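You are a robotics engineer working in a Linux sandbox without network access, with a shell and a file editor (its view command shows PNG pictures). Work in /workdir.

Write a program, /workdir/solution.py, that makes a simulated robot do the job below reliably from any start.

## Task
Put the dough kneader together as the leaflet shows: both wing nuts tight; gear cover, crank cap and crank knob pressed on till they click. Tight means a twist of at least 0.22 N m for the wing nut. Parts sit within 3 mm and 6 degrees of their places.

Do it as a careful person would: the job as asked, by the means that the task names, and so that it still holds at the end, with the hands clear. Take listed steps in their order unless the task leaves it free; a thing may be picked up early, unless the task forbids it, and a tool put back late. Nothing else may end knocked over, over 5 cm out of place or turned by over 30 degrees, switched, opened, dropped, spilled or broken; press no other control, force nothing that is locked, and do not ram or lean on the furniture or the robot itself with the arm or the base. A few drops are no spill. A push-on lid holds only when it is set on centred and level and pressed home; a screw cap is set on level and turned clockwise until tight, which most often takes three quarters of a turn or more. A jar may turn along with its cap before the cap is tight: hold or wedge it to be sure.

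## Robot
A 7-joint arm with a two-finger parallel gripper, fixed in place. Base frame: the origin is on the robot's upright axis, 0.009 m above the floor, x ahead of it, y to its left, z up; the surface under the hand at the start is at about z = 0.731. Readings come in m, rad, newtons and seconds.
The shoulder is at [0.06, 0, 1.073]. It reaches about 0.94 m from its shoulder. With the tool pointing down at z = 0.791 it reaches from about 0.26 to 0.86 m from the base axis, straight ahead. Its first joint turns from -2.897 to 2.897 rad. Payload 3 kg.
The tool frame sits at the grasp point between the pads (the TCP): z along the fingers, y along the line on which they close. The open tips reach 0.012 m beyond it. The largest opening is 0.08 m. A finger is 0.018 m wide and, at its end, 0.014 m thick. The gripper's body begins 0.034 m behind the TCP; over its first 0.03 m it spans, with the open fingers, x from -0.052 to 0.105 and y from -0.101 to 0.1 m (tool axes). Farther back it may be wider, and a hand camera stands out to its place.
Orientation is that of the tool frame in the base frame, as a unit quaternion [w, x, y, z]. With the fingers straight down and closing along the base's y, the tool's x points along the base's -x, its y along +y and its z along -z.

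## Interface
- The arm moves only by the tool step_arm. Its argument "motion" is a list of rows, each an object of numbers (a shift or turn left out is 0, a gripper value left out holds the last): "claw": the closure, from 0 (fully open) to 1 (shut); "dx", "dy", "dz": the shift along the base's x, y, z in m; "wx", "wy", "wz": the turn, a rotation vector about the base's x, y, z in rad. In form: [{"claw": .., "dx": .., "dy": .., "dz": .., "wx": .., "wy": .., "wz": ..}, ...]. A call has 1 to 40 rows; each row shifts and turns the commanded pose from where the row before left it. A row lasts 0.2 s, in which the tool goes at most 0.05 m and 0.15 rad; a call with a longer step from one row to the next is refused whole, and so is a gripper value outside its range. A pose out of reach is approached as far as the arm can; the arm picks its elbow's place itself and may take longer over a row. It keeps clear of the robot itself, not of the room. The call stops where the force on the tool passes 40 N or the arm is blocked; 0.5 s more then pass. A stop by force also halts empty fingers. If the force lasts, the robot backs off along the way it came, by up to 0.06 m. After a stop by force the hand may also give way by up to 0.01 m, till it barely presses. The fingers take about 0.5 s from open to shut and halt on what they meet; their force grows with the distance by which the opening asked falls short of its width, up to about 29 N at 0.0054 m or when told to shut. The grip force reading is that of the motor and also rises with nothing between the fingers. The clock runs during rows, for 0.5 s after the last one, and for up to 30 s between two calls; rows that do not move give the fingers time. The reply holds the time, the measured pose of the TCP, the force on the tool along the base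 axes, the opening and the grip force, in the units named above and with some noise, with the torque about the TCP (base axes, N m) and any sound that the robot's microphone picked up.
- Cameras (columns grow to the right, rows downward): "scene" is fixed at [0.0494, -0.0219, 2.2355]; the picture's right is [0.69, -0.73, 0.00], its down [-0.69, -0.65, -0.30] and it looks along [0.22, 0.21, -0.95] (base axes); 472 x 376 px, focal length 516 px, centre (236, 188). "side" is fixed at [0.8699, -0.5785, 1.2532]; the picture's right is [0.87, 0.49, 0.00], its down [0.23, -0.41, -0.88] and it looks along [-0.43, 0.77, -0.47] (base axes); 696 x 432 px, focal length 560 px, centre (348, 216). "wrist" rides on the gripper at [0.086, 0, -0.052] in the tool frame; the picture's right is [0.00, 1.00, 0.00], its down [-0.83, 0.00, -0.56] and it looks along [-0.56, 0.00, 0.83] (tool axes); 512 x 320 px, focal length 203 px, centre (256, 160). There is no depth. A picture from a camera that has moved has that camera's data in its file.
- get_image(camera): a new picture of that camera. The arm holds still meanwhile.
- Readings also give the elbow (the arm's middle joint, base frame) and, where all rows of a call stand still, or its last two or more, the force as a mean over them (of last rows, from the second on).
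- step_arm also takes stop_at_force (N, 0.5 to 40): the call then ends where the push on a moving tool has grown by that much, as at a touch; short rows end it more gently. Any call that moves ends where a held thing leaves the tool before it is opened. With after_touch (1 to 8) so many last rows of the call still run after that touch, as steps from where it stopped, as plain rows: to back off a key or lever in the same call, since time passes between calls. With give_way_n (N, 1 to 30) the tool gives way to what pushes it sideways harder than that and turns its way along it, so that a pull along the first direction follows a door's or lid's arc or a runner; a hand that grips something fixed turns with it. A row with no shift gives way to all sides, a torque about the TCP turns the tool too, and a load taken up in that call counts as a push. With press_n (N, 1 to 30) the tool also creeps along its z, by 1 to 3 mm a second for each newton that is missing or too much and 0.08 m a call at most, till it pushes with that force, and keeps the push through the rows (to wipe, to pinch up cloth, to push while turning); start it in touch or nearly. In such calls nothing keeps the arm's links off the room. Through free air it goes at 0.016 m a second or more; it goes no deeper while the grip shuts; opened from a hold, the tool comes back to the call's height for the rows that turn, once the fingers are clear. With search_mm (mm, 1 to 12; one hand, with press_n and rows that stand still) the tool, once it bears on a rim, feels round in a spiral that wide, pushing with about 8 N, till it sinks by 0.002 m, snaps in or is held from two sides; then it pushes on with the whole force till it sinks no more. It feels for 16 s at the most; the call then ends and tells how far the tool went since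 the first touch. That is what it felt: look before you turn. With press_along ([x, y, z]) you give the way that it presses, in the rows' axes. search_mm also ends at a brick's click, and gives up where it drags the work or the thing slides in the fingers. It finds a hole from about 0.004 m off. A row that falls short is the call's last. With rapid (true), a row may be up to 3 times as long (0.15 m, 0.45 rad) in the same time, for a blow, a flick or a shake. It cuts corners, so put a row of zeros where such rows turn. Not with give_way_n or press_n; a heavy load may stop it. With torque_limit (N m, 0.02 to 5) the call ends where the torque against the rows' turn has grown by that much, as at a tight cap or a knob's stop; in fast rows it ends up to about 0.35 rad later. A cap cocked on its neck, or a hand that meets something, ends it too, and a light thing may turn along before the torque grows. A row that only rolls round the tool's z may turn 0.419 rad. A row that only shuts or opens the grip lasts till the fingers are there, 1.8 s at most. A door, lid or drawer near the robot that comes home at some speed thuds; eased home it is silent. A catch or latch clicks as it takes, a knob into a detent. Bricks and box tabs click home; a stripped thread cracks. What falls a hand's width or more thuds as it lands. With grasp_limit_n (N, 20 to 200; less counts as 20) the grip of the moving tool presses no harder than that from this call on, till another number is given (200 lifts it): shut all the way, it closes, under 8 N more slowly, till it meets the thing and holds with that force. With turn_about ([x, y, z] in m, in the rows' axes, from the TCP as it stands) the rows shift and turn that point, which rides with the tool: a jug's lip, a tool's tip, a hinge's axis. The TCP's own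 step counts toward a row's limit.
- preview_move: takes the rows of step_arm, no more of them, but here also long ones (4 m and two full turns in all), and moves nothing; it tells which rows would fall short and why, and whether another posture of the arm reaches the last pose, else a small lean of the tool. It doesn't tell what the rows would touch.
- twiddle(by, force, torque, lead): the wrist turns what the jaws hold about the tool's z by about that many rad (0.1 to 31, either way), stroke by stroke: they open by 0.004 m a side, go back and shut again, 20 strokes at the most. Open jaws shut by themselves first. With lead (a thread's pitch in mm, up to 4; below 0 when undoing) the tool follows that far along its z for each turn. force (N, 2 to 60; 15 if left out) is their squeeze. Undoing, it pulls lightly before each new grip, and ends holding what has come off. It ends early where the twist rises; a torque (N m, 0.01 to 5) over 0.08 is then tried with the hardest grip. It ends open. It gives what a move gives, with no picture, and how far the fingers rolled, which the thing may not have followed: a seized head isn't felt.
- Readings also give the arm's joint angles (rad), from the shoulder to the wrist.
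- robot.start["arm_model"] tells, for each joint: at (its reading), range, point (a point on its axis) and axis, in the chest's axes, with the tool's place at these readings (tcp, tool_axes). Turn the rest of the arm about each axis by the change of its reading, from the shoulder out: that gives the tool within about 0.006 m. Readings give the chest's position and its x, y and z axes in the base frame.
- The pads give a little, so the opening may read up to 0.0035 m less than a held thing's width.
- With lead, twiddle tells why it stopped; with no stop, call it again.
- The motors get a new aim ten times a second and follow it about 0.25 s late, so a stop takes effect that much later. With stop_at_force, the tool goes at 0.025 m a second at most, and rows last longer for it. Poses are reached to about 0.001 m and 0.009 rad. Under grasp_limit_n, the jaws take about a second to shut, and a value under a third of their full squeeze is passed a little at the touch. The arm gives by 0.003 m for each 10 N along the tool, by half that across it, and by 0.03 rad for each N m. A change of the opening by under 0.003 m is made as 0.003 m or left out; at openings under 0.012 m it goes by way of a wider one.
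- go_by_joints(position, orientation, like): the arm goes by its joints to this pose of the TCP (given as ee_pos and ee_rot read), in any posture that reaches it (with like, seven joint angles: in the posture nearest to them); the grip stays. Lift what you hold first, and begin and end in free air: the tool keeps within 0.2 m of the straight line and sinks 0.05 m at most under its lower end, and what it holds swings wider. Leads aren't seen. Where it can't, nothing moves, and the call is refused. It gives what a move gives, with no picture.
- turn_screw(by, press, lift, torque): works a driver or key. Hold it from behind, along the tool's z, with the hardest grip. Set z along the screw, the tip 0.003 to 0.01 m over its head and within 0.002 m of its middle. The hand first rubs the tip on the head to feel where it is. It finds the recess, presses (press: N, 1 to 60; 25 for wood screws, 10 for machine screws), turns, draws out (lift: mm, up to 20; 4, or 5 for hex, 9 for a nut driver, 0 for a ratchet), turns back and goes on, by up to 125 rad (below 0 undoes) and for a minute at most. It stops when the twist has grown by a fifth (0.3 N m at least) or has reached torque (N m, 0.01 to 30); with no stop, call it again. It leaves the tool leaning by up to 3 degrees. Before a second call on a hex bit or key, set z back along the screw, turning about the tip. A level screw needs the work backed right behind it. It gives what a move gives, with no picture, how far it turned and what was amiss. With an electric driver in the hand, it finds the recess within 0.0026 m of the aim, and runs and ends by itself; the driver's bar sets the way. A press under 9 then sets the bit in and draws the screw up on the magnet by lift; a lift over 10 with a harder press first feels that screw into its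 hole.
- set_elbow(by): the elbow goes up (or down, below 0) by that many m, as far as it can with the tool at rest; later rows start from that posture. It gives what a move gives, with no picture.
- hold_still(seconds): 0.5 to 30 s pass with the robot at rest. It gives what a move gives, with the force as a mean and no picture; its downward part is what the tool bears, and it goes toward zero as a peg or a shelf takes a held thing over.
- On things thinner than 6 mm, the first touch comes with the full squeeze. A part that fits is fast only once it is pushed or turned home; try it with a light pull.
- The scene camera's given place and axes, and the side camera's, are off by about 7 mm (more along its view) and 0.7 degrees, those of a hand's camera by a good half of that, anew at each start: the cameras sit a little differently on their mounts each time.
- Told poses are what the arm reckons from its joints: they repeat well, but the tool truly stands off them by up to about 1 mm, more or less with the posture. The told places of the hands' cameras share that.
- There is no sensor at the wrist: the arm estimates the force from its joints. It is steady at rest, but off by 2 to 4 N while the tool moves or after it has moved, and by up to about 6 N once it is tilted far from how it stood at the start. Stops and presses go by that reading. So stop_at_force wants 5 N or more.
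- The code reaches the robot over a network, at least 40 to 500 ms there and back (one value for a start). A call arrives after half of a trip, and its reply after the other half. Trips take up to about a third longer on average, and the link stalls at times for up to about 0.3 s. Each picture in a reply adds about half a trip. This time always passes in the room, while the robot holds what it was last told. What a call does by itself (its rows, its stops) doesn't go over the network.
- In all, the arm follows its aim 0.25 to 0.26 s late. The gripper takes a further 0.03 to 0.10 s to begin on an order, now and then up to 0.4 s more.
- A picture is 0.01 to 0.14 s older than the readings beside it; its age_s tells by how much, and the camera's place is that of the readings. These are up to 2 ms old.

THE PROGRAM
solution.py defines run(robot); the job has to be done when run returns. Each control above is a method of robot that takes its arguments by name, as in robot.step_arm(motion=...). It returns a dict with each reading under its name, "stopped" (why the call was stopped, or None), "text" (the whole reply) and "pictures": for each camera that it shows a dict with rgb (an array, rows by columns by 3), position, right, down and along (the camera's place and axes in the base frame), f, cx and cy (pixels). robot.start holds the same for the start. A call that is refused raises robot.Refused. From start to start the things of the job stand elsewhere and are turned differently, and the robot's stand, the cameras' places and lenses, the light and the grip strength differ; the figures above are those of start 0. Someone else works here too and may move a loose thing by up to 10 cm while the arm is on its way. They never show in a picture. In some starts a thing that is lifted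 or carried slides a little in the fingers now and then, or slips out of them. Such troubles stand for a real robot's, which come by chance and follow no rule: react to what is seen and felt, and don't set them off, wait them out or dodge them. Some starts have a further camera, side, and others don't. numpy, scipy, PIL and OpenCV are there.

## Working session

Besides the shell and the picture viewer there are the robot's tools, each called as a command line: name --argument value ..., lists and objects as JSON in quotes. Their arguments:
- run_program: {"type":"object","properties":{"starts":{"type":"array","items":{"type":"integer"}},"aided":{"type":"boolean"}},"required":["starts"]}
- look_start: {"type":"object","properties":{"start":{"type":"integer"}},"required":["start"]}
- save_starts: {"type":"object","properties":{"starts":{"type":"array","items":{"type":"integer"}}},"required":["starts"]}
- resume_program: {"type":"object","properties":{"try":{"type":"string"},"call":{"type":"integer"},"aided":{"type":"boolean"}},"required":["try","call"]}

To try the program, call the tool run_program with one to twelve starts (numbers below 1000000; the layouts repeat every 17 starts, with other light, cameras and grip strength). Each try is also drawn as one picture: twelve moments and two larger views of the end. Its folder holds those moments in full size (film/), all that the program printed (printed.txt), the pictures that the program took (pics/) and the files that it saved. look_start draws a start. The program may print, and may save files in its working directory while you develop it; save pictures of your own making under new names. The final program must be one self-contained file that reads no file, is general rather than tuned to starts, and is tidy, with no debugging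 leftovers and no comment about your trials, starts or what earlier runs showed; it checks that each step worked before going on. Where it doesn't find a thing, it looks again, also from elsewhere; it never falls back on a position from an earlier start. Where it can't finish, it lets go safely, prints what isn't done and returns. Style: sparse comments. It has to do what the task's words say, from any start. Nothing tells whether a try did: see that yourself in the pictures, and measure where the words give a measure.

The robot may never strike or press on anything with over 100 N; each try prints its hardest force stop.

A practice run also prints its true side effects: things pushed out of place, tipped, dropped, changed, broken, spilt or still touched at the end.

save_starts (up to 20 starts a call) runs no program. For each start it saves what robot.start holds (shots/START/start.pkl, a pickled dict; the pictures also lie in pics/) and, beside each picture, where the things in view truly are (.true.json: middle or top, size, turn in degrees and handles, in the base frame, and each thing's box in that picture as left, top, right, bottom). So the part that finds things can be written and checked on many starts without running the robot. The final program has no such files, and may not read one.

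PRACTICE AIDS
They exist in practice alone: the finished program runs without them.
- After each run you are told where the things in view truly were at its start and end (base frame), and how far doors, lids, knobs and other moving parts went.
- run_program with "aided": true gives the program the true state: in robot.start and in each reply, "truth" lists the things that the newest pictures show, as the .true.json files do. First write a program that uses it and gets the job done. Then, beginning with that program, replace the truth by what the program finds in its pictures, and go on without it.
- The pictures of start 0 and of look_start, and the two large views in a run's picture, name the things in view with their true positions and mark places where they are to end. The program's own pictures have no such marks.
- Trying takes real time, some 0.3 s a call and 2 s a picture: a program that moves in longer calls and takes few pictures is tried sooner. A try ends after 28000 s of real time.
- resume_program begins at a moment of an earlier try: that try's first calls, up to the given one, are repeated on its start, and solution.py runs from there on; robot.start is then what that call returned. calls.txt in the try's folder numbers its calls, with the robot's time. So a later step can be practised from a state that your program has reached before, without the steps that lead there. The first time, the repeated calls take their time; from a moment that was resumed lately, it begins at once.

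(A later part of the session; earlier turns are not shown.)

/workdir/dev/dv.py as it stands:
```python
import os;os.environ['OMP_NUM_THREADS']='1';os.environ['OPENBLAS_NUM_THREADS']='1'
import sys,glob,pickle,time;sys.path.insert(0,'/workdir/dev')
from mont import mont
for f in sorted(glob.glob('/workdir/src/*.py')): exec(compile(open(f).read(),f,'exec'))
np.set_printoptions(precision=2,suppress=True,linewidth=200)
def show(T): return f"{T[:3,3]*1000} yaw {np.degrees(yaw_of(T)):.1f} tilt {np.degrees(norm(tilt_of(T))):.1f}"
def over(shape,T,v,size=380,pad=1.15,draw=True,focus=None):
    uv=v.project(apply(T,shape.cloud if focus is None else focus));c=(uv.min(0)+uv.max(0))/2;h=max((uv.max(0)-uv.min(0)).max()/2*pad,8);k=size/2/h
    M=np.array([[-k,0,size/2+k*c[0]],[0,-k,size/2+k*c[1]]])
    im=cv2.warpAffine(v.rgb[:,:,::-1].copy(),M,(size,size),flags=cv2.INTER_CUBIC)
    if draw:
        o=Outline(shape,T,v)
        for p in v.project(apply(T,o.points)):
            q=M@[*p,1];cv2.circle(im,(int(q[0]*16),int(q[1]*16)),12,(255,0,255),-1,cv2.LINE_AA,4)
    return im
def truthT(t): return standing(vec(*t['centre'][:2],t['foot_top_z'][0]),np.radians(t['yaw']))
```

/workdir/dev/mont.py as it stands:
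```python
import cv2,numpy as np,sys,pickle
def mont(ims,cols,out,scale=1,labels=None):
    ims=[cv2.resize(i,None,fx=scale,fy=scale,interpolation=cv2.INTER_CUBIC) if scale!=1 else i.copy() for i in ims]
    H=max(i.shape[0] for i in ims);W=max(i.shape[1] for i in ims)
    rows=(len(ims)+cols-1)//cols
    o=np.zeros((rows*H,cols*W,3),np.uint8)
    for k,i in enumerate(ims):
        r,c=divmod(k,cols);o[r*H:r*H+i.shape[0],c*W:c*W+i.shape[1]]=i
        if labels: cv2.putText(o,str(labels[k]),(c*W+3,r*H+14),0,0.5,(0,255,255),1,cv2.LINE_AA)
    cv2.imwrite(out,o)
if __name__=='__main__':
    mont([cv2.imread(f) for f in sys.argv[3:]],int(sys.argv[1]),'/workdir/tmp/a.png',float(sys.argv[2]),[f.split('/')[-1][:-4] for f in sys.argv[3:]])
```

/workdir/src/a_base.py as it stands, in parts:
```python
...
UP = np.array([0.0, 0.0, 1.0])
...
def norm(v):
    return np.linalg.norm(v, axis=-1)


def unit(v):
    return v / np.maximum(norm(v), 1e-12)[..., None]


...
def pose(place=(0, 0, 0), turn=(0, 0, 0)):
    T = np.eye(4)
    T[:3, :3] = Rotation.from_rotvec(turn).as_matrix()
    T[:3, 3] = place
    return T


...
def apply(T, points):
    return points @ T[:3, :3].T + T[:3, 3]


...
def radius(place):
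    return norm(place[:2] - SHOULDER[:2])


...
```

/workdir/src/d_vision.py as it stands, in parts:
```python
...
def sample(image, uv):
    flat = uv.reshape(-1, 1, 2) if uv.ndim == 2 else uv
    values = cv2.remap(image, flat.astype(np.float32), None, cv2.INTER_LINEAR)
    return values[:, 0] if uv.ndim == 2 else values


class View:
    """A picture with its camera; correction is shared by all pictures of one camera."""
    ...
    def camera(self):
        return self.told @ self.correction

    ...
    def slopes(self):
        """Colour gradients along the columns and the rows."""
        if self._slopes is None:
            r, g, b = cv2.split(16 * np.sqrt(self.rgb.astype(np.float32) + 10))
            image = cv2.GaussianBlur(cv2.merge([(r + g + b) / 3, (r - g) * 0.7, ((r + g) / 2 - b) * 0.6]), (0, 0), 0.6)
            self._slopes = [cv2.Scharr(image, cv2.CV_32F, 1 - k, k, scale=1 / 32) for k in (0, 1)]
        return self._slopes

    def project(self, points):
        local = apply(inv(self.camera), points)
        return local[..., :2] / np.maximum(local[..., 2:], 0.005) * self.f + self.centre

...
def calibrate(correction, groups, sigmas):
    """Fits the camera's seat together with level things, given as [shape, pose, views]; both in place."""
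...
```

run_program --starts '[1,3,4,5,7,8,9,10,11,12,15,16]' --aided true

```text
start 1: the program ran to its end; ended at 92 s after 66 calls; force stops 0; side effects: none; picture: runs/007_start1/film.png
truly, at the start (base frame, m): kneader base middle [0.467, 0.201, 0.816], turned -58.0 degrees; kneader bowl middle [0.338, 0.583, 0.798], turned -82.0 degrees; drive shaft middle [0.357, 0.37, 0.818], turned -60.0 degrees; dough blade middle [0.14, 0.511, 0.775], turned 70.0 degrees; pillar sleeve middle [0.469, 0.435, 0.805], turned -60.0 degrees; pillar sleeve middle [0.413, 0.403, 0.805], turned -60.0 degrees; kneader bridge middle [0.661, -0.142, 0.779], turned 30.0 degrees; post washer middle [0.456, -0.047, 0.761], turned -60.0 degrees; post washer middle [0.483, -0.095, 0.761], turned -60.0 degrees; brass bush middle [0.617, -0.086, 0.761], turned -60.0 degrees; large gear middle [0.834, 0.057, 0.754], turned 147.0 degrees; steel pinion middle [0.655, -0.005, 0.781], turned 17.0 degrees; kneader crank middle [0.401, -0.002, 0.758], turned 66.0 degrees; breaker rod middle [0.229, 0.37, 0.793], turned -60.0 degrees; water dripper middle [0.297, 0.206, 0.767], turned -156.0 degrees; wing nut middle [0.368, 0.079, 0.754], turned 139.0 degrees
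truly, at the end (base frame, m): kneader base middle [0.467, 0.201, 0.816], turned -58.0 degrees; kneader bowl middle [0.338, 0.583, 0.798], turned -82.0 degrees; drive shaft middle [0.357, 0.37, 0.818], turned -60.0 degrees; dough blade middle [0.14, 0.511, 0.775], turned 70.0 degrees; pillar sleeve middle [0.469, 0.435, 0.805], turned -60.0 degrees; pillar sleeve middle [0.413, 0.403, 0.805], turned -60.0 degrees; kneader bridge middle [0.661, -0.142, 0.779], turned 30.0 degrees; post washer middle [0.456, -0.047, 0.761], turned -60.0 degrees; post washer middle [0.483, -0.095, 0.761], turned -60.0 degrees; brass bush middle [0.617, -0.086, 0.761], turned -60.0 degrees; large gear middle [0.834, 0.057, 0.754], turned 147.0 degrees; steel pinion middle [0.655, -0.005, 0.781], turned 17.0 degrees; kneader crank middle [0.401, -0.002, 0.758], turned 66.0 degrees; breaker rod middle [0.229, 0.37, 0.793], turned -60.0 degrees; water dripper middle [0.297, 0.206, 0.767], turned -156.0 degrees; wing nut middle [0.368, 0.079, 0.754], turned 139.0 degrees

start 3: the program ran to its end; ended at 75 s after 66 calls; force stops 0; side effects: none; picture: runs/007_start3/film.png
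truly, at the start (base frame, m): kneader base middle [0.439, 0.463, 0.803], turned -48.0 degrees; kneader bowl middle [0.269, 0.769, 0.785], turned -50.0 degrees; drive shaft middle [0.302, 0.614, 0.804], turned -50.0 degrees; dough blade middle [0.11, 0.7, 0.764], turned -16.0 degrees; pillar sleeve middle [0.401, 0.697, 0.792], turned -50.0 degrees; pillar sleeve middle [0.352, 0.656, 0.792], turned -50.0 degrees; kneader bridge middle [0.69, 0.162, 0.766], turned 40.0 degrees; post washer middle [0.472, 0.22, 0.748], turned -50.0 degrees; post washer middle [0.507, 0.178, 0.748], turned -50.0 degrees; brass bush middle [0.638, 0.209, 0.747], turned -50.0 degrees; large gear middle [0.675, 0.281, 0.748], turned 173.0 degrees; steel pinion middle [0.528, 0.084, 0.76], turned -70.0 degrees; kneader crank middle [0.361, 0.339, 0.745], turned -38.0 degrees; breaker rod middle [0.176, 0.592, 0.78], turned -50.0 degrees; water dripper middle [0.236, 0.463, 0.753], turned 23.0 degrees; wing nut middle [0.303, 0.406, 0.741], turned 58.0 degrees
truly, at the end (base frame, m): kneader base middle [0.439, 0.463, 0.803], turned -48.0 degrees; kneader bowl middle [0.269, 0.769, 0.785], turned -50.0 degrees; drive shaft middle [0.302, 0.614, 0.804], turned -50.0 degrees; dough blade middle [0.11, 0.7, 0.764], turned -16.0 degrees; pillar sleeve middle [0.401, 0.697, 0.792], turned -50.0 degrees; pillar sleeve middle [0.352, 0.656, 0.792], turned -50.0 degrees; kneader bridge middle [0.69, 0.162, 0.766], turned 40.0 degrees; post washer middle [0.472, 0.22, 0.748], turned -50.0 degrees; post washer middle [0.507, 0.178, 0.748], turned -50.0 degrees; brass bush middle [0.638, 0.209, 0.747], turned -50.0 degrees; large gear middle [0.675, 0.281, 0.748], turned 173.0 degrees; steel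 pinion middle [0.528, 0.084, 0.76], turned -70.0 degrees; kneader crank middle [0.361, 0.339, 0.745], turned -38.0 degrees; breaker rod middle [0.176, 0.592, 0.78], turned -50.0 degrees; water dripper middle [0.236, 0.463, 0.753], turned 23.0 degrees; wing nut middle [0.303, 0.406, 0.741], turned 58.0 degrees

start 4: the program ran to its end; ended at 87 s after 66 calls; force stops 0; side effects: none; picture: runs/007_start4/film.png
truly, at the start (base frame, m): kneader base middle [0.506, 0.173, 0.818], turned -59.0 degrees; kneader bowl middle [0.349, 0.558, 0.8], turned -122.0 degrees; drive shaft middle [0.382, 0.343, 0.82], turned -57.0 degrees; dough blade middle [0.227, 0.413, 0.78], turned -141.0 degrees; pillar sleeve middle [0.491, 0.414, 0.807], turned -57.0 degrees; pillar sleeve middle [0.436, 0.379, 0.807], turned -57.0 degrees; kneader bridge middle [0.71, -0.153, 0.781], turned 33.0 degrees; post washer middle [0.5, -0.069, 0.763], turned -57.0 degrees; post washer middle [0.53, -0.115, 0.763], turned -57.0 degrees; brass bush middle [0.664, -0.099, 0.763], turned -57.0 degrees; large gear middle [0.559, -0.06, 0.764], turned 55.0 degrees; steel pinion middle [0.428, -0.032, 0.775], turned -106.0 degrees; kneader crank middle [0.665, 0.008, 0.768], turned -57.0 degrees; breaker rod middle [0.254, 0.338, 0.795], turned -57.0 degrees; water dripper middle [0.38, 0.075, 0.769], turned 105.0 degrees; wing nut middle [0.623, -0.13, 0.764], turned -19.0 degrees
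truly, at the end (base frame, m): kneader base middle [0.506, 0.173, 0.818], turned -59.0 degrees; kneader bowl middle [0.349, 0.558, 0.8], turned -122.0 degrees; drive shaft middle [0.382, 0.343, 0.82], turned -57.0 degrees; dough blade middle [0.227, 0.413, 0.78], turned -141.0 degrees; pillar sleeve middle [0.491, 0.414, 0.807], turned -57.0 degrees; pillar sleeve middle [0.436, 0.379, 0.807], turned -57.0 degrees; kneader bridge middle [0.71, -0.153, 0.781], turned 33.0 degrees; post washer middle [0.53, -0.115, 0.763], turned -57.0 degrees; brass bush middle [0.664, -0.099, 0.763], turned -57.0 degrees; large gear middle [0.559, -0.06, 0.764], turned 55.0 degrees; steel pinion middle [0.428, -0.032, 0.775], turned -106.0 degrees; kneader crank middle [0.665, 0.008, 0.768], turned -57.0 degrees; breaker rod middle [0.254, 0.338, 0.795], turned -57.0 degrees; water dripper middle [0.38, 0.075, 0.769], turned 105.0 degrees; wing nut middle [0.623, -0.13, 0.764], turned -19.0 degrees; wing nut middle [0.563, -0.141, 0.764], turned 94.0 degrees

start 5: the program ran to its end; ended at 80 s after 66 calls; force stops 0; side effects: none; picture: runs/007_start5/film.png
truly, at the start (base frame, m): kneader base middle [0.38, 0.414, 0.815], turned -32.0 degrees; kneader bowl middle [0.118, 0.646, 0.797], turned -32.0 degrees; drive shaft middle [0.198, 0.509, 0.816], turned -32.0 degrees; dough blade middle [-0.02, 0.497, 0.776], turned -117.0 degrees; pillar sleeve middle [0.266, 0.619, 0.804], turned -32.0 degrees; pillar sleeve middle [0.232, 0.564, 0.804], turned -32.0 degrees; kneader bridge middle [0.707, 0.2, 0.778], turned 58.0 degrees; post washer middle [0.481, 0.187, 0.76], turned -32.0 degrees; post washer middle [0.528, 0.158, 0.76], turned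 -32.0 degrees; brass bush middle [0.642, 0.229, 0.759], turned -32.0 degrees; large gear middle [0.8, 0.427, 0.752], turned 179.0 degrees; steel pinion middle [0.611, 0.156, 0.78], turned 136.0 degrees; kneader crank middle [0.61, 0.331, 0.765], turned 148.0 degrees; breaker rod middle [0.085, 0.449, 0.792], turned -32.0 degrees; water dripper middle [0.217, 0.372, 0.765], turned 156.0 degrees; wing nut middle [0.412, 0.23, 0.753], turned 108.0 degrees
truly, at the end (base frame, m): kneader base middle [0.38, 0.414, 0.815], turned -32.0 degrees; kneader bowl middle [0.118, 0.646, 0.797], turned -32.0 degrees; drive shaft middle [0.198, 0.509, 0.816], turned -32.0 degrees; dough blade middle [-0.02, 0.497, 0.776], turned -117.0 degrees; pillar sleeve middle [0.266, 0.619, 0.804], turned -32.0 degrees; pillar sleeve middle [0.232, 0.564, 0.804], turned -32.0 degrees; kneader bridge middle [0.707, 0.2, 0.778], turned 58.0 degrees; post washer middle [0.481, 0.187, 0.76], turned -32.0 degrees; post washer middle [0.528, 0.158, 0.76], turned -32.0 degrees; brass bush middle [0.642, 0.229, 0.759], turned -32.0 degrees; large gear middle [0.8, 0.427, 0.752], turned 179.0 degrees; steel pinion middle [0.611, 0.156, 0.78], turned 136.0 degrees; kneader crank middle [0.61, 0.331, 0.765], turned 148.0 degrees; breaker rod middle [0.085, 0.449, 0.792], turned -32.0 degrees; water dripper middle [0.217, 0.372, 0.765], turned 156.0 degrees; wing nut middle [0.412, 0.23, 0.753], turned 108.0 degrees

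start 7: the program ran to its end; ended at 70 s after 66 calls; force stops 0; side effects: none; picture: runs/007_start7/film.png
truly, at the start (base frame, m): kneader base middle [0.429, -0.207, 0.803], turned -102.0 degrees; kneader bowl middle [0.598, 0.164, 0.785], turned 67.0 degrees; drive shaft middle [0.47, -0.007, 0.805], turned -103.0 degrees; dough blade middle [0.382, 0.186, 0.765], turned 13.0 degrees; pillar sleeve middle [0.597, -0.036, 0.792], turned -103.0 degrees; pillar sleeve middle [0.533, -0.021, 0.792], turned -103.0 degrees; kneader bridge middle [0.342, -0.588, 0.766], turned -13.0 degrees; post washer middle [0.256, -0.378, 0.748], turned -103.0 degrees; post washer middle [0.244, -0.432, 0.748], turned -103.0 degrees; brass bush middle [0.347, -0.517, 0.748], turned -103.0 degrees; large gear middle [0.48, -0.542, 0.749], turned -103.0 degrees; steel pinion middle [0.635, -0.557, 0.76], turned 69.0 degrees; kneader crank middle [0.61, -0.611, 0.745], turned -12.0 degrees; breaker rod middle [0.378, 0.081, 0.78], turned -103.0 degrees; water dripper middle [0.292, 0.037, 0.754], turned 174.0 degrees; wing nut middle [0.28, -0.168, 0.741], turned -178.0 degrees
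truly, at the end (base frame, m): kneader base middle [0.429, -0.207, 0.803], turned -102.0 degrees; kneader bowl middle [0.598, 0.164, 0.785], turned 67.0 degrees; drive shaft middle [0.47, -0.007, 0.805], turned -103.0 degrees; dough blade middle [0.382, 0.186, 0.765], turned 13.0 degrees; pillar sleeve middle [0.597, -0.036, 0.792], turned -103.0 degrees; pillar sleeve middle [0.533, -0.021, 0.792], turned -103.0 degrees; kneader bridge middle [0.342, -0.588, 0.766], turned -13.0 degrees; post washer middle [0.256, -0.378, 0.748], turned -103.0 degrees; post washer middle [0.244, -0.432, 0.748], turned -103.0 degrees; brass bush middle [0.347, -0.517, 0.748], turned -103.0 degrees; large gear middle [0.48, -0.542, 0.749], turned -103.0 degrees; steel pinion middle [0.635, -0.557, 0.76], turned 69.0 degrees; kneader crank middle [0.61, -0.611, 0.745], turned -12.0 degrees; breaker rod middle [0.378, 0.081, 0.78], turned -103.0 degrees; water dripper middle [0.292, 0.037, 0.754], turned 174.0 degrees; wing nut middle [0.28, -0.168, 0.741], turned -178.0 degrees

start 8: the program ran to its end; ended at 89 s after 66 calls; force stops 0; side effects: none; picture: runs/007_start8/film.png
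truly, at the start (base frame, m): kneader base middle [0.377, 0.405, 0.816], turned -39.0 degrees; kneader bowl middle [0.157, 0.677, 0.798], turned -41.0 degrees; drive shaft middle [0.214, 0.529, 0.818], turned -41.0 degrees; dough blade middle [0.022, 0.529, 0.778], turned -129.0 degrees; pillar sleeve middle [0.299, 0.628, 0.806], turned -41.0 degrees; pillar sleeve middle [0.256, 0.578, 0.806], turned -41.0 degrees; kneader bridge middle [0.668, 0.145, 0.78], turned 49.0 degrees; post washer middle [0.443, 0.167, 0.762], turned -41.0 degrees; post washer middle [0.485, 0.131, 0.762], turned -41.0 degrees; brass bush middle [0.609, 0.183, 0.761], turned -41.0 degrees; large gear middle [0.781, 0.447, 0.754], turned 16.0 degrees; steel pinion middle [0.378, 0.147, 0.774], turned 147.0 degrees; kneader crank middle [0.58, 0.287, 0.767], turned -41.0 degrees; breaker rod middle [0.093, 0.488, 0.794], turned -41.0 degrees; water dripper middle [0.347, 0.236, 0.767], turned 165.0 degrees; wing nut middle [0.523, 0.108, 0.762], turned 103.0 degrees
truly, at the end (base frame, m): kneader base middle [0.377, 0.405, 0.816], turned -39.0 degrees; kneader bowl middle [0.157, 0.677, 0.798], turned -41.0 degrees; drive shaft middle [0.214, 0.529, 0.818], turned -41.0 degrees; dough blade middle [0.022, 0.529, 0.778], turned -129.0 degrees; pillar sleeve middle [0.299, 0.628, 0.806], turned -41.0 degrees; pillar sleeve middle [0.256, 0.578, 0.806], turned -41.0 degrees; kneader bridge middle [0.668, 0.145, 0.78], turned 49.0 degrees; post washer middle [0.443, 0.167, 0.762], turned -41.0 degrees; post washer middle [0.485, 0.131, 0.762], turned -41.0 degrees; brass bush middle [0.609, 0.183, 0.761], turned -41.0 degrees; large gear middle [0.781, 0.447, 0.754], turned 16.0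 degrees; steel pinion middle [0.378, 0.147, 0.774], turned 147.0 degrees; kneader crank middle [0.58, 0.287, 0.767], turned -41.0 degrees; breaker rod middle [0.093, 0.488, 0.794], turned -41.0 degrees; water dripper middle [0.347, 0.236, 0.767], turned 165.0 degrees; wing nut middle [0.523, 0.108, 0.762], turned 103.0 degrees

start 9: the program ran to its end; ended at 70 s after 66 calls; force stops 0; side effects: none; picture: runs/007_start9/film.png
truly, at the start (base frame, m): kneader base middle [0.411, 0.492, 0.815], turned -45.0 degrees; kneader bowl middle [0.209, 0.778, 0.797], turned -45.0 degrees; drive shaft middle [0.256, 0.626, 0.817], turned -45.0 degrees; dough blade middle [0.173, 0.499, 0.775], turned 26.0 degrees; pillar sleeve middle [0.347, 0.718, 0.804], turned -45.0 degrees; pillar sleeve middle [0.301, 0.672, 0.804], turned -45.0 degrees; kneader bridge middle [0.681, 0.21, 0.778], turned 45.0 degrees; post washer middle [0.458, 0.248, 0.76], turned -45.0 degrees; post washer middle [0.497, 0.209, 0.76], turned -45.0 degrees; brass bush middle [0.624, 0.252, 0.76], turned -45.0 degrees; large gear middle [0.81, 0.451, 0.753], turned 124.0 degrees; steel pinion middle [0.511, 0.154, 0.78], turned -171.0 degrees; kneader crank middle [0.689, 0.08, 0.757], turned 85.0 degrees; breaker rod middle [0.132, 0.594, 0.792], turned -45.0 degrees; water dripper middle [0.009, 0.724, 0.766], turned 40.0 degrees; wing nut middle [0.275, 0.455, 0.753], turned -61.0 degrees
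truly, at the end (base frame, m): kneader base middle [0.411, 0.492, 0.815], turned -45.0 degrees; kneader bowl middle [0.209, 0.778, 0.797], turned -45.0 degrees; drive shaft middle [0.256, 0.626, 0.817], turned -45.0 degrees; dough blade middle [0.173, 0.499, 0.775], turned 26.0 degrees; pillar sleeve middle [0.347, 0.718, 0.804], turned -45.0 degrees; pillar sleeve middle [0.301, 0.672, 0.804], turned -45.0 degrees; kneader bridge middle [0.681, 0.21, 0.778], turned 45.0 degrees; post washer middle [0.497, 0.209, 0.76], turned -45.0 degrees; brass bush middle [0.624, 0.252, 0.76], turned -45.0 degrees; large gear middle [0.81, 0.451, 0.753], turned 124.0 degrees; steel pinion middle [0.511, 0.154, 0.78], turned -171.0 degrees; kneader crank middle [0.689, 0.08, 0.757], turned 85.0 degrees; breaker rod middle [0.132, 0.594, 0.792], turned -45.0 degrees; water dripper middle [0.009, 0.724, 0.766], turned 40.0 degrees; wing nut middle [0.275, 0.455, 0.753], turned -61.0 degrees; wing nut middle [0.296, 0.368, 0.753], turned -103.0 degrees

start 10: the program ran to its end; ended at 71 s after 66 calls; force stops 0; side effects: none; picture: runs/007_start10/film.png
truly, at the start (base frame, m): kneader base middle [0.441, 0.371, 0.815], turned -42.0 degrees; kneader bowl middle [0.214, 0.65, 0.797], turned -42.0 degrees; drive shaft middle [0.269, 0.501, 0.817], turned -42.0 degrees; dough blade middle [0.051, 0.574, 0.777], turned -30.0 degrees; pillar sleeve middle [0.355, 0.598, 0.804], turned -42.0 degrees; pillar sleeve middle [0.312, 0.549, 0.804], turned -42.0 degrees; kneader bridge middle [0.716, 0.109, 0.778], turned 48.0 degrees; post washer middle [0.492, 0.135, 0.76], turned -42.0 degrees; post washer middle [0.533, 0.098, 0.76], turned -42.0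 degrees; brass bush middle [0.657, 0.148, 0.76], turned -42.0 degrees; large gear middle [0.81, 0.36, 0.753], turned -19.0 degrees; steel pinion middle [0.732, 0.218, 0.78], turned -57.0 degrees; kneader crank middle [0.561, 0.163, 0.765], turned -52.0 degrees; breaker rod middle [0.147, 0.462, 0.792], turned -42.0 degrees; water dripper middle [0.233, 0.359, 0.766], turned 111.0 degrees; wing nut middle [0.309, 0.302, 0.753], turned -31.0 degrees
truly, at the end (base frame, m): kneader base middle [0.441, 0.371, 0.815], turned -42.0 degrees; kneader bowl middle [0.214, 0.65, 0.797], turned -42.0 degrees; drive shaft middle [0.269, 0.501, 0.817], turned -42.0 degrees; dough blade middle [0.051, 0.574, 0.777], turned -30.0 degrees; pillar sleeve middle [0.355, 0.598, 0.804], turned -42.0 degrees; pillar sleeve middle [0.312, 0.549, 0.804], turned -42.0 degrees; kneader bridge middle [0.716, 0.109, 0.778], turned 48.0 degrees; post washer middle [0.492, 0.135, 0.76], turned -42.0 degrees; post washer middle [0.533, 0.098, 0.76], turned -42.0 degrees; brass bush middle [0.657, 0.148, 0.76], turned -42.0 degrees; large gear middle [0.81, 0.36, 0.753], turned -19.0 degrees; steel pinion middle [0.732, 0.218, 0.78], turned -57.0 degrees; kneader crank middle [0.561, 0.163, 0.765], turned -52.0 degrees; breaker rod middle [0.147, 0.462, 0.792], turned -42.0 degrees; water dripper middle [0.233, 0.359, 0.766], turned 111.0 degrees; wing nut middle [0.309, 0.302, 0.753], turned -31.0 degrees

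start 11: the program ran to its end; ended at 79 s after 66 calls; force stops 0; side effects: none; picture: runs/007_start11/film.png
truly, at the start (base frame, m): kneader base middle [0.476, 0.053, 0.821], turned -84.0 degrees; kneader bowl middle [0.529, 0.461, 0.802], turned 20.0 degrees; drive shaft middle [0.466, 0.255, 0.822], turned -86.0 degrees; dough blade middle [0.327, 0.496, 0.779], turned 58.0 degrees; pillar sleeve middle [0.596, 0.264, 0.81], turned -86.0 degrees; pillar sleeve middle [0.531, 0.259, 0.81], turned -86.0 degrees; kneader bridge middle [0.513, -0.339, 0.784], turned 4.0 degrees; post washer middle [0.371, -0.163, 0.766], turned -86.0 degrees; post washer middle [0.375, -0.218, 0.766], turned -86.0 degrees; brass bush middle [0.498, -0.27, 0.765], turned -86.0 degrees; large gear middle [0.606, -0.254, 0.766], turned -105.0 degrees; steel pinion middle [0.353, -0.271, 0.786], turned -26.0 degrees; kneader crank middle [0.329, -0.004, 0.763], turned 138.0 degrees; breaker rod middle [0.352, 0.312, 0.798], turned -86.0 degrees; water dripper middle [0.322, 0.072, 0.771], turned -85.0 degrees; wing nut middle [0.833, -0.171, 0.758], turned -165.0 degrees
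truly, at the end (base frame, m): kneader base middle [0.476, 0.053, 0.821], turned -84.0 degrees; kneader bowl middle [0.529, 0.461, 0.802], turned 20.0 degrees; drive shaft middle [0.466, 0.255, 0.822], turned -86.0 degrees; dough blade middle [0.327, 0.496, 0.779], turned 58.0 degrees; pillar sleeve middle [0.596, 0.264, 0.81], turned -86.0 degrees; pillar sleeve middle [0.531, 0.259, 0.81], turned -86.0 degrees; kneader bridge middle [0.513, -0.339, 0.784], turned 4.0 degrees; post washer middle [0.371, -0.163, 0.766], turned -86.0 degrees; post washer middle [0.375, -0.218, 0.766], turned -86.0 degrees; brass bush middle [0.498, -0.27, 0.765], turned -86.0 degrees; large gear middle [0.606, -0.254, 0.766], turned -105.0 degrees; steel pinion middle [0.353, -0.271, 0.786], turned -26.0 degrees; kneader crank middle [0.329, -0.004, 0.763], turned 138.0 degrees; breaker rod middle [0.352, 0.312, 0.798], turned -86.0 degrees; water dripper middle [0.322, 0.072, 0.771], turned -85.0 degrees; wing nut middle [0.833, -0.171, 0.758], turned -165.0 degrees

start 12: the program ran to its end; ended at 92 s after 66 calls; force stops 0; side effects: none; picture: runs/007_start12/film.png
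truly, at the start (base frame, m): kneader base middle [0.42, 0.449, 0.809], turned -40.0 degrees; kneader bowl middle [0.155, 0.764, 0.791], turned 22.0 degrees; drive shaft middle [0.252, 0.568, 0.81], turned -40.0 degrees; dough blade middle [0.009, 0.575, 0.769], turned -25.0 degrees; pillar sleeve middle [0.335, 0.668, 0.798], turned -40.0 degrees; pillar sleeve middle [0.294, 0.618, 0.798], turned -40.0 degrees; kneader bridge middle [0.714, 0.192, 0.772], turned 50.0 degrees; post washer middle [0.488, 0.21, 0.754], turned -40.0 degrees; post washer middle [0.531, 0.175, 0.754], turned -40.0 degrees; brass bush middle [0.653, 0.229, 0.753], turned -40.0 degrees; large gear middle [0.842, 0.164, 0.746], turned 44.0 degrees; steel pinion middle [0.648, 0.318, 0.774], turned -180.0 degrees; kneader crank middle [0.419, 0.261, 0.751], turned -68.0 degrees; breaker rod middle [0.132, 0.525, 0.786], turned -40.0 degrees; water dripper middle [0.185, 0.472, 0.767], turned 64.0 degrees; wing nut middle [0.27, 0.381, 0.746], turned -169.0 degrees
truly, at the end (base frame, m): kneader base middle [0.42, 0.449, 0.809], turned -40.0 degrees; kneader bowl middle [0.155, 0.764, 0.791], turned 22.0 degrees; drive shaft middle [0.252, 0.568, 0.81], turned -40.0 degrees; dough blade middle [0.009, 0.575, 0.769], turned -25.0 degrees; pillar sleeve middle [0.335, 0.668, 0.798], turned -40.0 degrees; pillar sleeve middle [0.294, 0.618, 0.798], turned -40.0 degrees; kneader bridge middle [0.714, 0.192, 0.772], turned 50.0 degrees; brass bush middle [0.653, 0.229, 0.753], turned -40.0 degrees; large gear middle [0.842, 0.164, 0.746], turned 44.0 degrees; steel pinion middle [0.648, 0.318, 0.774], turned -180.0 degrees; kneader crank middle [0.419, 0.261, 0.751], turned -68.0 degrees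; breaker rod middle [0.132, 0.525, 0.786], turned -40.0 degrees; water dripper middle [0.185, 0.472, 0.767], turned 64.0 degrees; wing nut middle [0.27, 0.381, 0.746], turned -169.0 degrees; wing nut middle [0.355, 0.322, 0.746], turned -125.0 degrees; gear cover middle [0.839, 0.382, 0.753], turned -111.0 degrees

start 15: the program ran to its end; ended at 89 s after 66 calls; force stops 0; side effects: none; picture: runs/007_start15/film.png
truly, at the start (base frame, m): kneader base middle [0.486, -0.056, 0.815], turned -93.0 degrees; kneader bowl middle [0.582, 0.388, 0.796], turned 120.0 degrees; drive shaft middle [0.482, 0.149, 0.817], turned -93.0 degrees; dough blade middle [0.391, 0.31, 0.777], turned -93.0 degrees; pillar sleeve middle [0.612, 0.142, 0.804], turned -93.0 degrees; pillar sleeve middle [0.547, 0.145, 0.804], turned -93.0 degrees; kneader bridge middle [0.454, -0.445, 0.778], turned -3.0 degrees; post washer middle [0.334, -0.253, 0.76], turned -93.0 degrees; post washer middle [0.331, -0.308, 0.76], turned -93.0 degrees; brass bush middle [0.448, -0.375, 0.76], turned -93.0 degrees; large gear middle [0.697, -0.375, 0.753], turned 111.0 degrees; steel pinion middle [0.512, -0.252, 0.78], turned 83.0 degrees; kneader crank middle [0.345, 0.0, 0.757], turned 26.0 degrees; breaker rod middle [0.376, 0.22, 0.792], turned -93.0 degrees; water dripper middle [0.315, 0.116, 0.766], turned 106.0 degrees; wing nut middle [0.319, -0.073, 0.753], turned 158.0 degrees
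truly, at the end (base frame, m): kneader base middle [0.486, -0.056, 0.815], turned -93.0 degrees; kneader bowl middle [0.582, 0.388, 0.796], turned 120.0 degrees; drive shaft middle [0.482, 0.149, 0.817], turned -93.0 degrees; dough blade middle [0.391, 0.31, 0.777], turned -93.0 degrees; pillar sleeve middle [0.612, 0.142, 0.804], turned -93.0 degrees; pillar sleeve middle [0.547, 0.145, 0.804], turned -93.0 degrees; kneader bridge middle [0.454, -0.445, 0.778], turned -3.0 degrees; post washer middle [0.334, -0.253, 0.76], turned -93.0 degrees; post washer middle [0.331, -0.308, 0.76], turned -93.0 degrees; brass bush middle [0.448, -0.375, 0.76], turned -93.0 degrees; large gear middle [0.697, -0.375, 0.753], turned 111.0 degrees; steel pinion middle [0.512, -0.252, 0.78], turned 83.0 degrees; kneader crank middle [0.345, 0.0, 0.757], turned 26.0 degrees; breaker rod middle [0.376, 0.22, 0.792], turned -93.0 degrees; water dripper middle [0.315, 0.116, 0.766], turned 106.0 degrees; wing nut middle [0.319, -0.073, 0.753], turned 158.0 degrees

start 16: the program ran to its end; ended at 72 s after 66 calls; force stops 0; side effects: none; picture: runs/007_start16/film.png
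truly, at the start (base frame, m): kneader base middle [0.359, -0.315, 0.817], turned -120.0 degrees; kneader bowl middle [0.598, 0.007, 0.799], turned 45.0 degrees; drive shaft middle [0.466, -0.135, 0.819], turned -121.0 degrees; dough blade middle [0.45, 0.138, 0.776], turned 109.0 degrees; pillar sleeve middle [0.577, -0.202, 0.806], turned -121.0 degrees; pillar sleeve middle [0.521, -0.168, 0.806], turned -121.0 degrees; kneader bridge middle [0.162, -0.647, 0.78], turned -31.0 degrees; post washer middle [0.147, -0.421, 0.763], turned -121.0 degrees; post washer middle [0.118, -0.468, 0.763], turned -121.0 degrees; brass bush middle [0.19, -0.582, 0.762], turned -121.0 degrees; large gear middle [0.414, -0.688, 0.755], turned 59.0 degrees; steel pinion middle [0.105, -0.76, 0.774], turned 164.0 degrees; kneader crank middle [0.288, -0.536, 0.767], turned -121.0 degrees; breaker rod middle [0.405, -0.022, 0.794], turned -121.0 degrees; water dripper middle [0.194, -0.233, 0.768], turned -146.0 degrees; wing nut middle [0.227, -0.298, 0.755], turned -139.0 degrees
truly, at the end (base frame, m): kneader base middle [0.359, -0.315, 0.817], turned -120.0 degrees; kneader bowl middle [0.598, 0.007, 0.799], turned 45.0 degrees; drive shaft middle [0.466, -0.135, 0.819], turned -121.0 degrees; dough blade middle [0.45, 0.138, 0.776], turned 109.0 degrees; pillar sleeve middle [0.577, -0.202, 0.806], turned -121.0 degrees; pillar sleeve middle [0.521, -0.168, 0.806], turned -121.0 degrees; kneader bridge middle [0.162, -0.647, 0.78], turned -31.0 degrees; post washer middle [0.147, -0.421, 0.763], turned -121.0 degrees; post washer middle [0.118, -0.468, 0.763], turned -121.0 degrees; brass bush middle [0.19, -0.582, 0.762], turned -121.0 degrees; large gear middle [0.414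, -0.688, 0.755], turned 59.0 degrees; steel pinion middle [0.105, -0.76, 0.774], turned 164.0 degrees; kneader crank middle [0.288, -0.536, 0.767], turned -121.0 degrees; breaker rod middle [0.405, -0.022, 0.794], turned -121.0 degrees; water dripper middle [0.194, -0.233, 0.768], turned -146.0 degrees; wing nut middle [0.227, -0.298, 0.755], turned -139.0 degrees
```

```bash
cd /workdir && sed -i 's/cv2.split(16 \* np.sqrt(self.rgb.astype(np.float32) + 10))/cv2.split(self.rgb.astype(np.float32))/' src/d_vision.py && cat >> dev/dv.py <<'E'
STARTS=[0,1,2,3,4,5,6,7,8,9,10,11,12,13,15,16]
def load(st):
    S=pickle.load(open(glob.glob(f'/workdir/runs/00[67]_start{st}/shots.pkl')[0],'rb'));C=np.eye(4)
    V=[View(s['pic'],C,0.08) for s in S];T={t['name']:truthT(t) for t in S[0]['truth']}
    g=[[SHAPES['bridge'],T['kneader bridge'],V[14:23]]];calibrate(C,g,(8,5,3,2,1,.7,.7))
    th={}
    for s in S:
        for t in s['truth']: th[(t['name'],round(t['centre'][0],2),round(t['centre'][1],2))]=t
    return V,T,list(th.values()),C
E
cat > tmp/d1.py <<'E'
import sys;sys.path.insert(0,'/workdir/dev')
from dv import *
import warnings;warnings.simplefilter('ignore')
I=[];N=[];L=[]
for st in STARTS:
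    V,T,th,C=load(st);B=T['kneader base']
    x,y=np.meshgrid(np.arange(-.58,.62,.0015),np.arange(.42,-.24,-.0015));P=apply(B,np.dstack([x,y,x*0+.014]))
    ims=[]
    for v in V[:14]:
        uv=v.project(P);im=sample(v.rgb,uv).astype(np.float32);d=unit(v.camera[:3,3]-P)[...,2];im[(sample(v.free,uv)<255)|(d<.72)]=np.nan;ims.append(im)
    s=np.sort(ims,0);n=(~np.isnan(s)).sum(0,keepdims=True);M=np.nan_to_num(np.take_along_axis(s,np.maximum(n-1,0)//2,0)[0]);I.append(M.astype(np.uint8)[:,:,::-1].copy())
    lg=np.log(M+8);m=cv2.GaussianBlur((((lg[...,1]-lg[...,2])>.6)&((lg[...,0]-lg[...,1])<.45)).astype(np.float32),(0,0),4)
    m[(y>.25)&(x<.22)]=0;m[y<-.21]=0
    for k in range(3):
        i=np.unravel_index(m.argmax(),m.shape);p=P[i];m[norm(P-p)<.025]=0
        if any(norm(p[:2]-t['centre'][:2])<.012 for t in th[:16]): continue
        for v in sorted([v for v in V if sample(v.free,v.project(p[None]))[0]==255],key=lambda v:norm(v.camera[:3,3]-p))[:2]:
            N.append(over(SHAPES['nut'],pose(p-UP*.01),v,190,1.3,False,np.array([[-.02,-.02,.01],[.02,.02,.01],[.02,-.02,.01],[-.02,.02,.01]])*.8+p-UP*.01));L.append(f'{st} {x[i]:.2f} {y[i]:.2f} r{radius(p):.2f}')
mont([I[k] for k in (0,1,6,7,9,10,11,14)],2,'tmp/a.png');mont(N,8,'tmp/b.png',1,L)
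E
time python3 tmp/d1.py
```

```text
real	0m10.538s
user	0m10.238s
sys	0m0.671s
```

View /workdir/tmp/a.png

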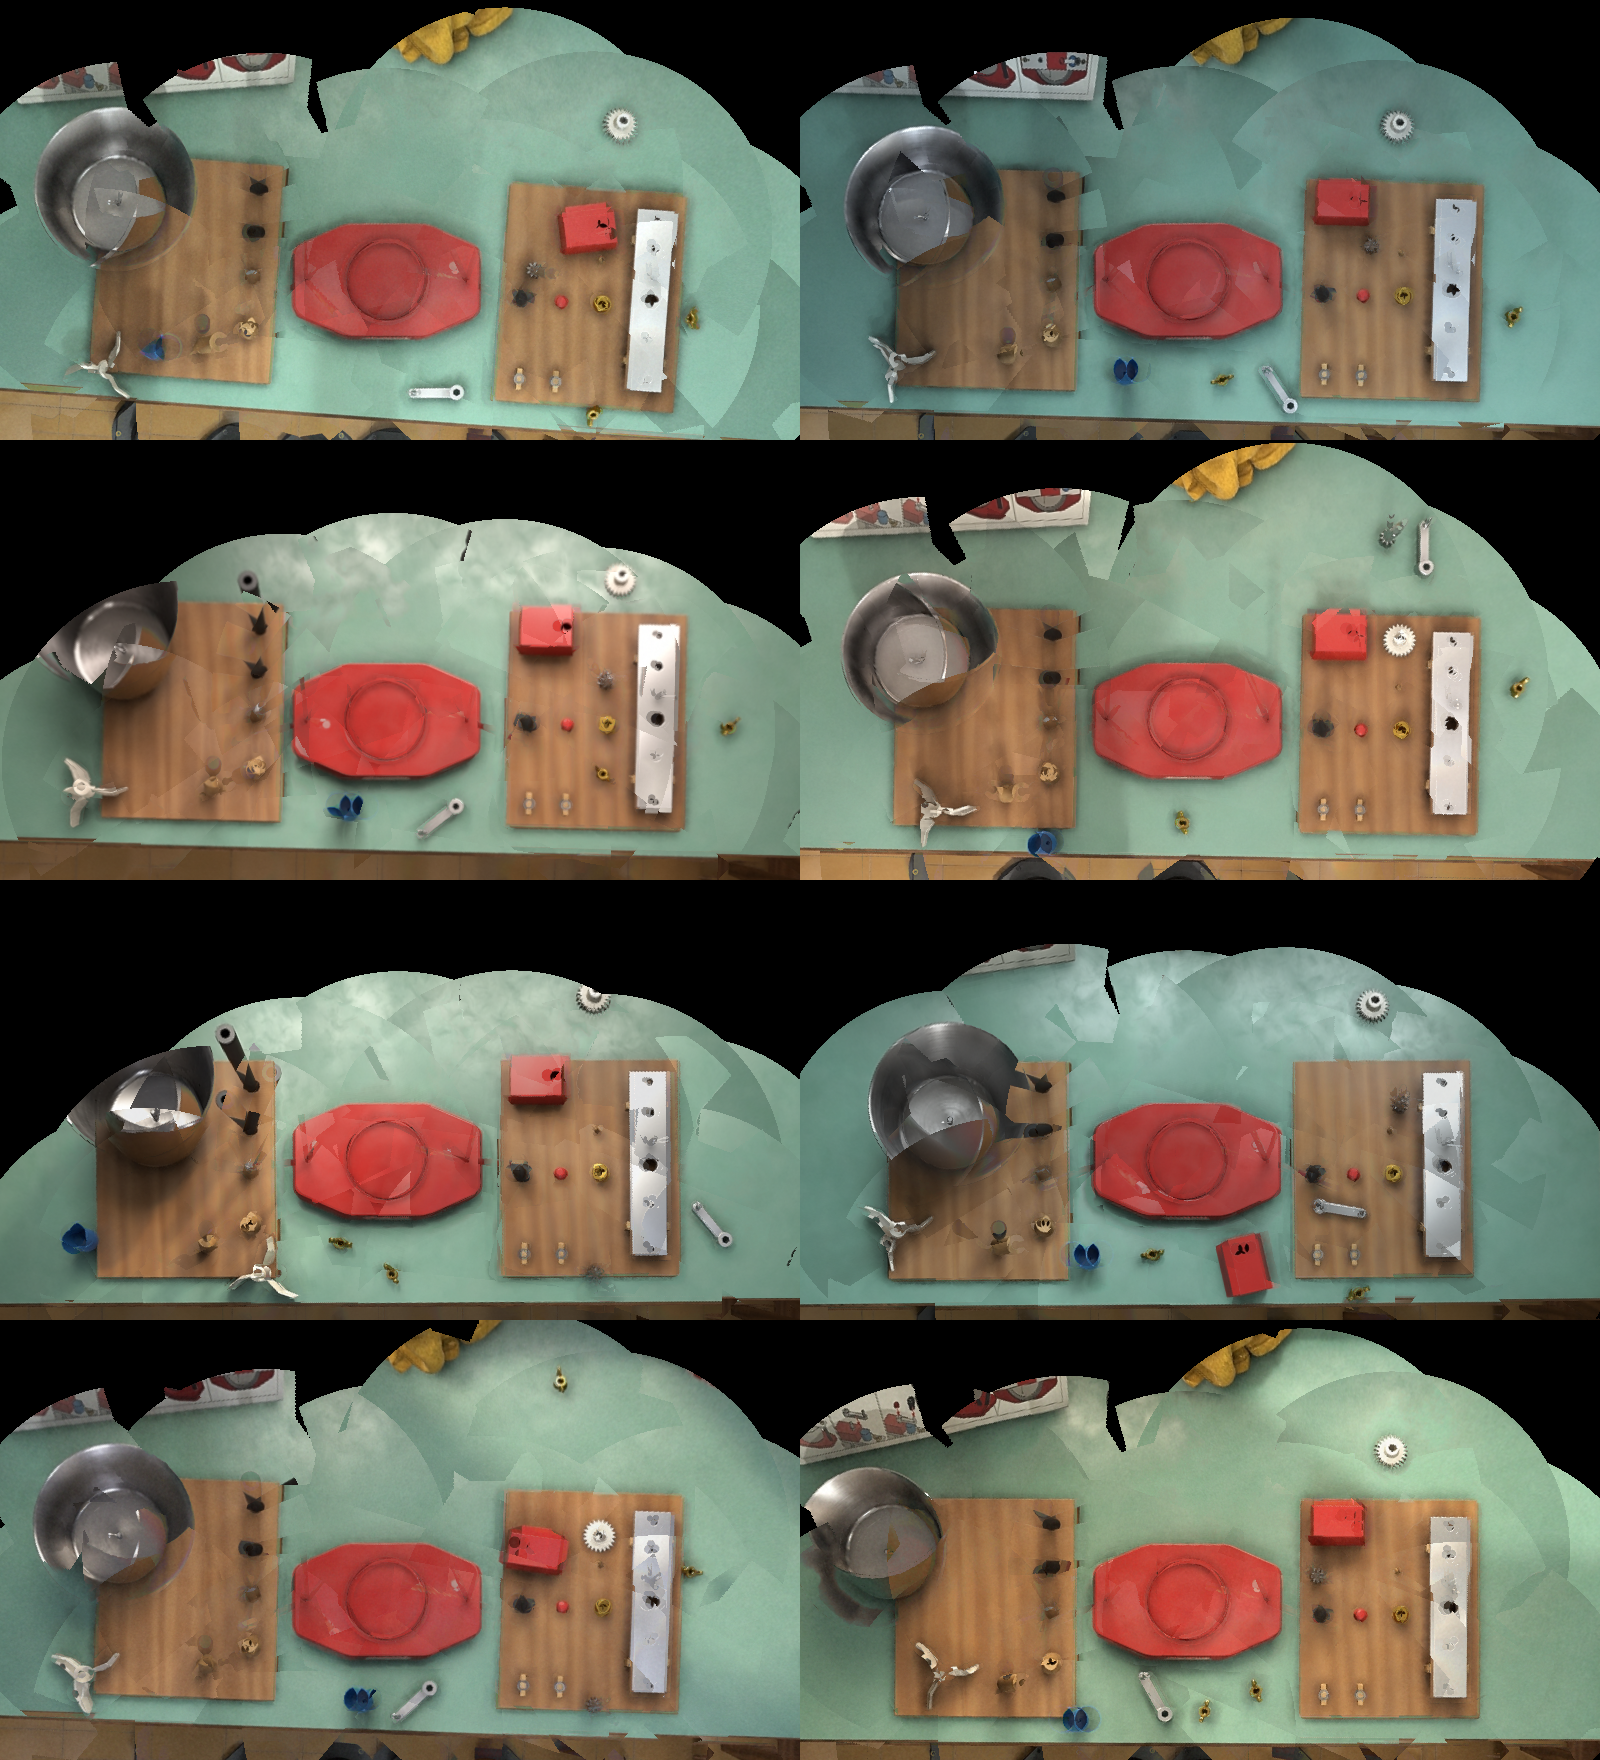

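View /workdir/tmp/b.png

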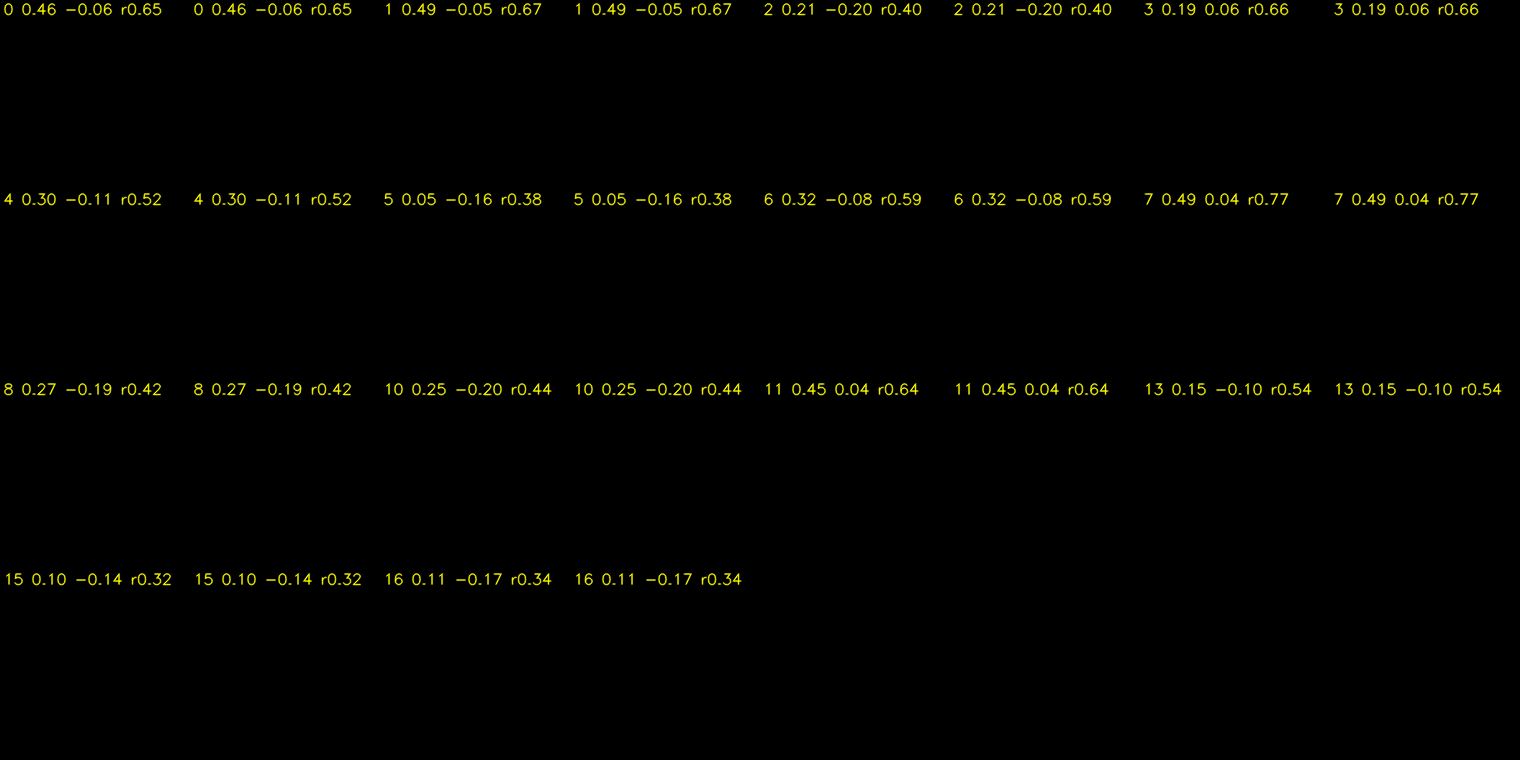

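```bash
cd /workdir && sed -i 's/\*.8+p-UP\*.01))/*.8))/' tmp/d1.py && python3 tmp/d1.py
```

```text
(no output)
```

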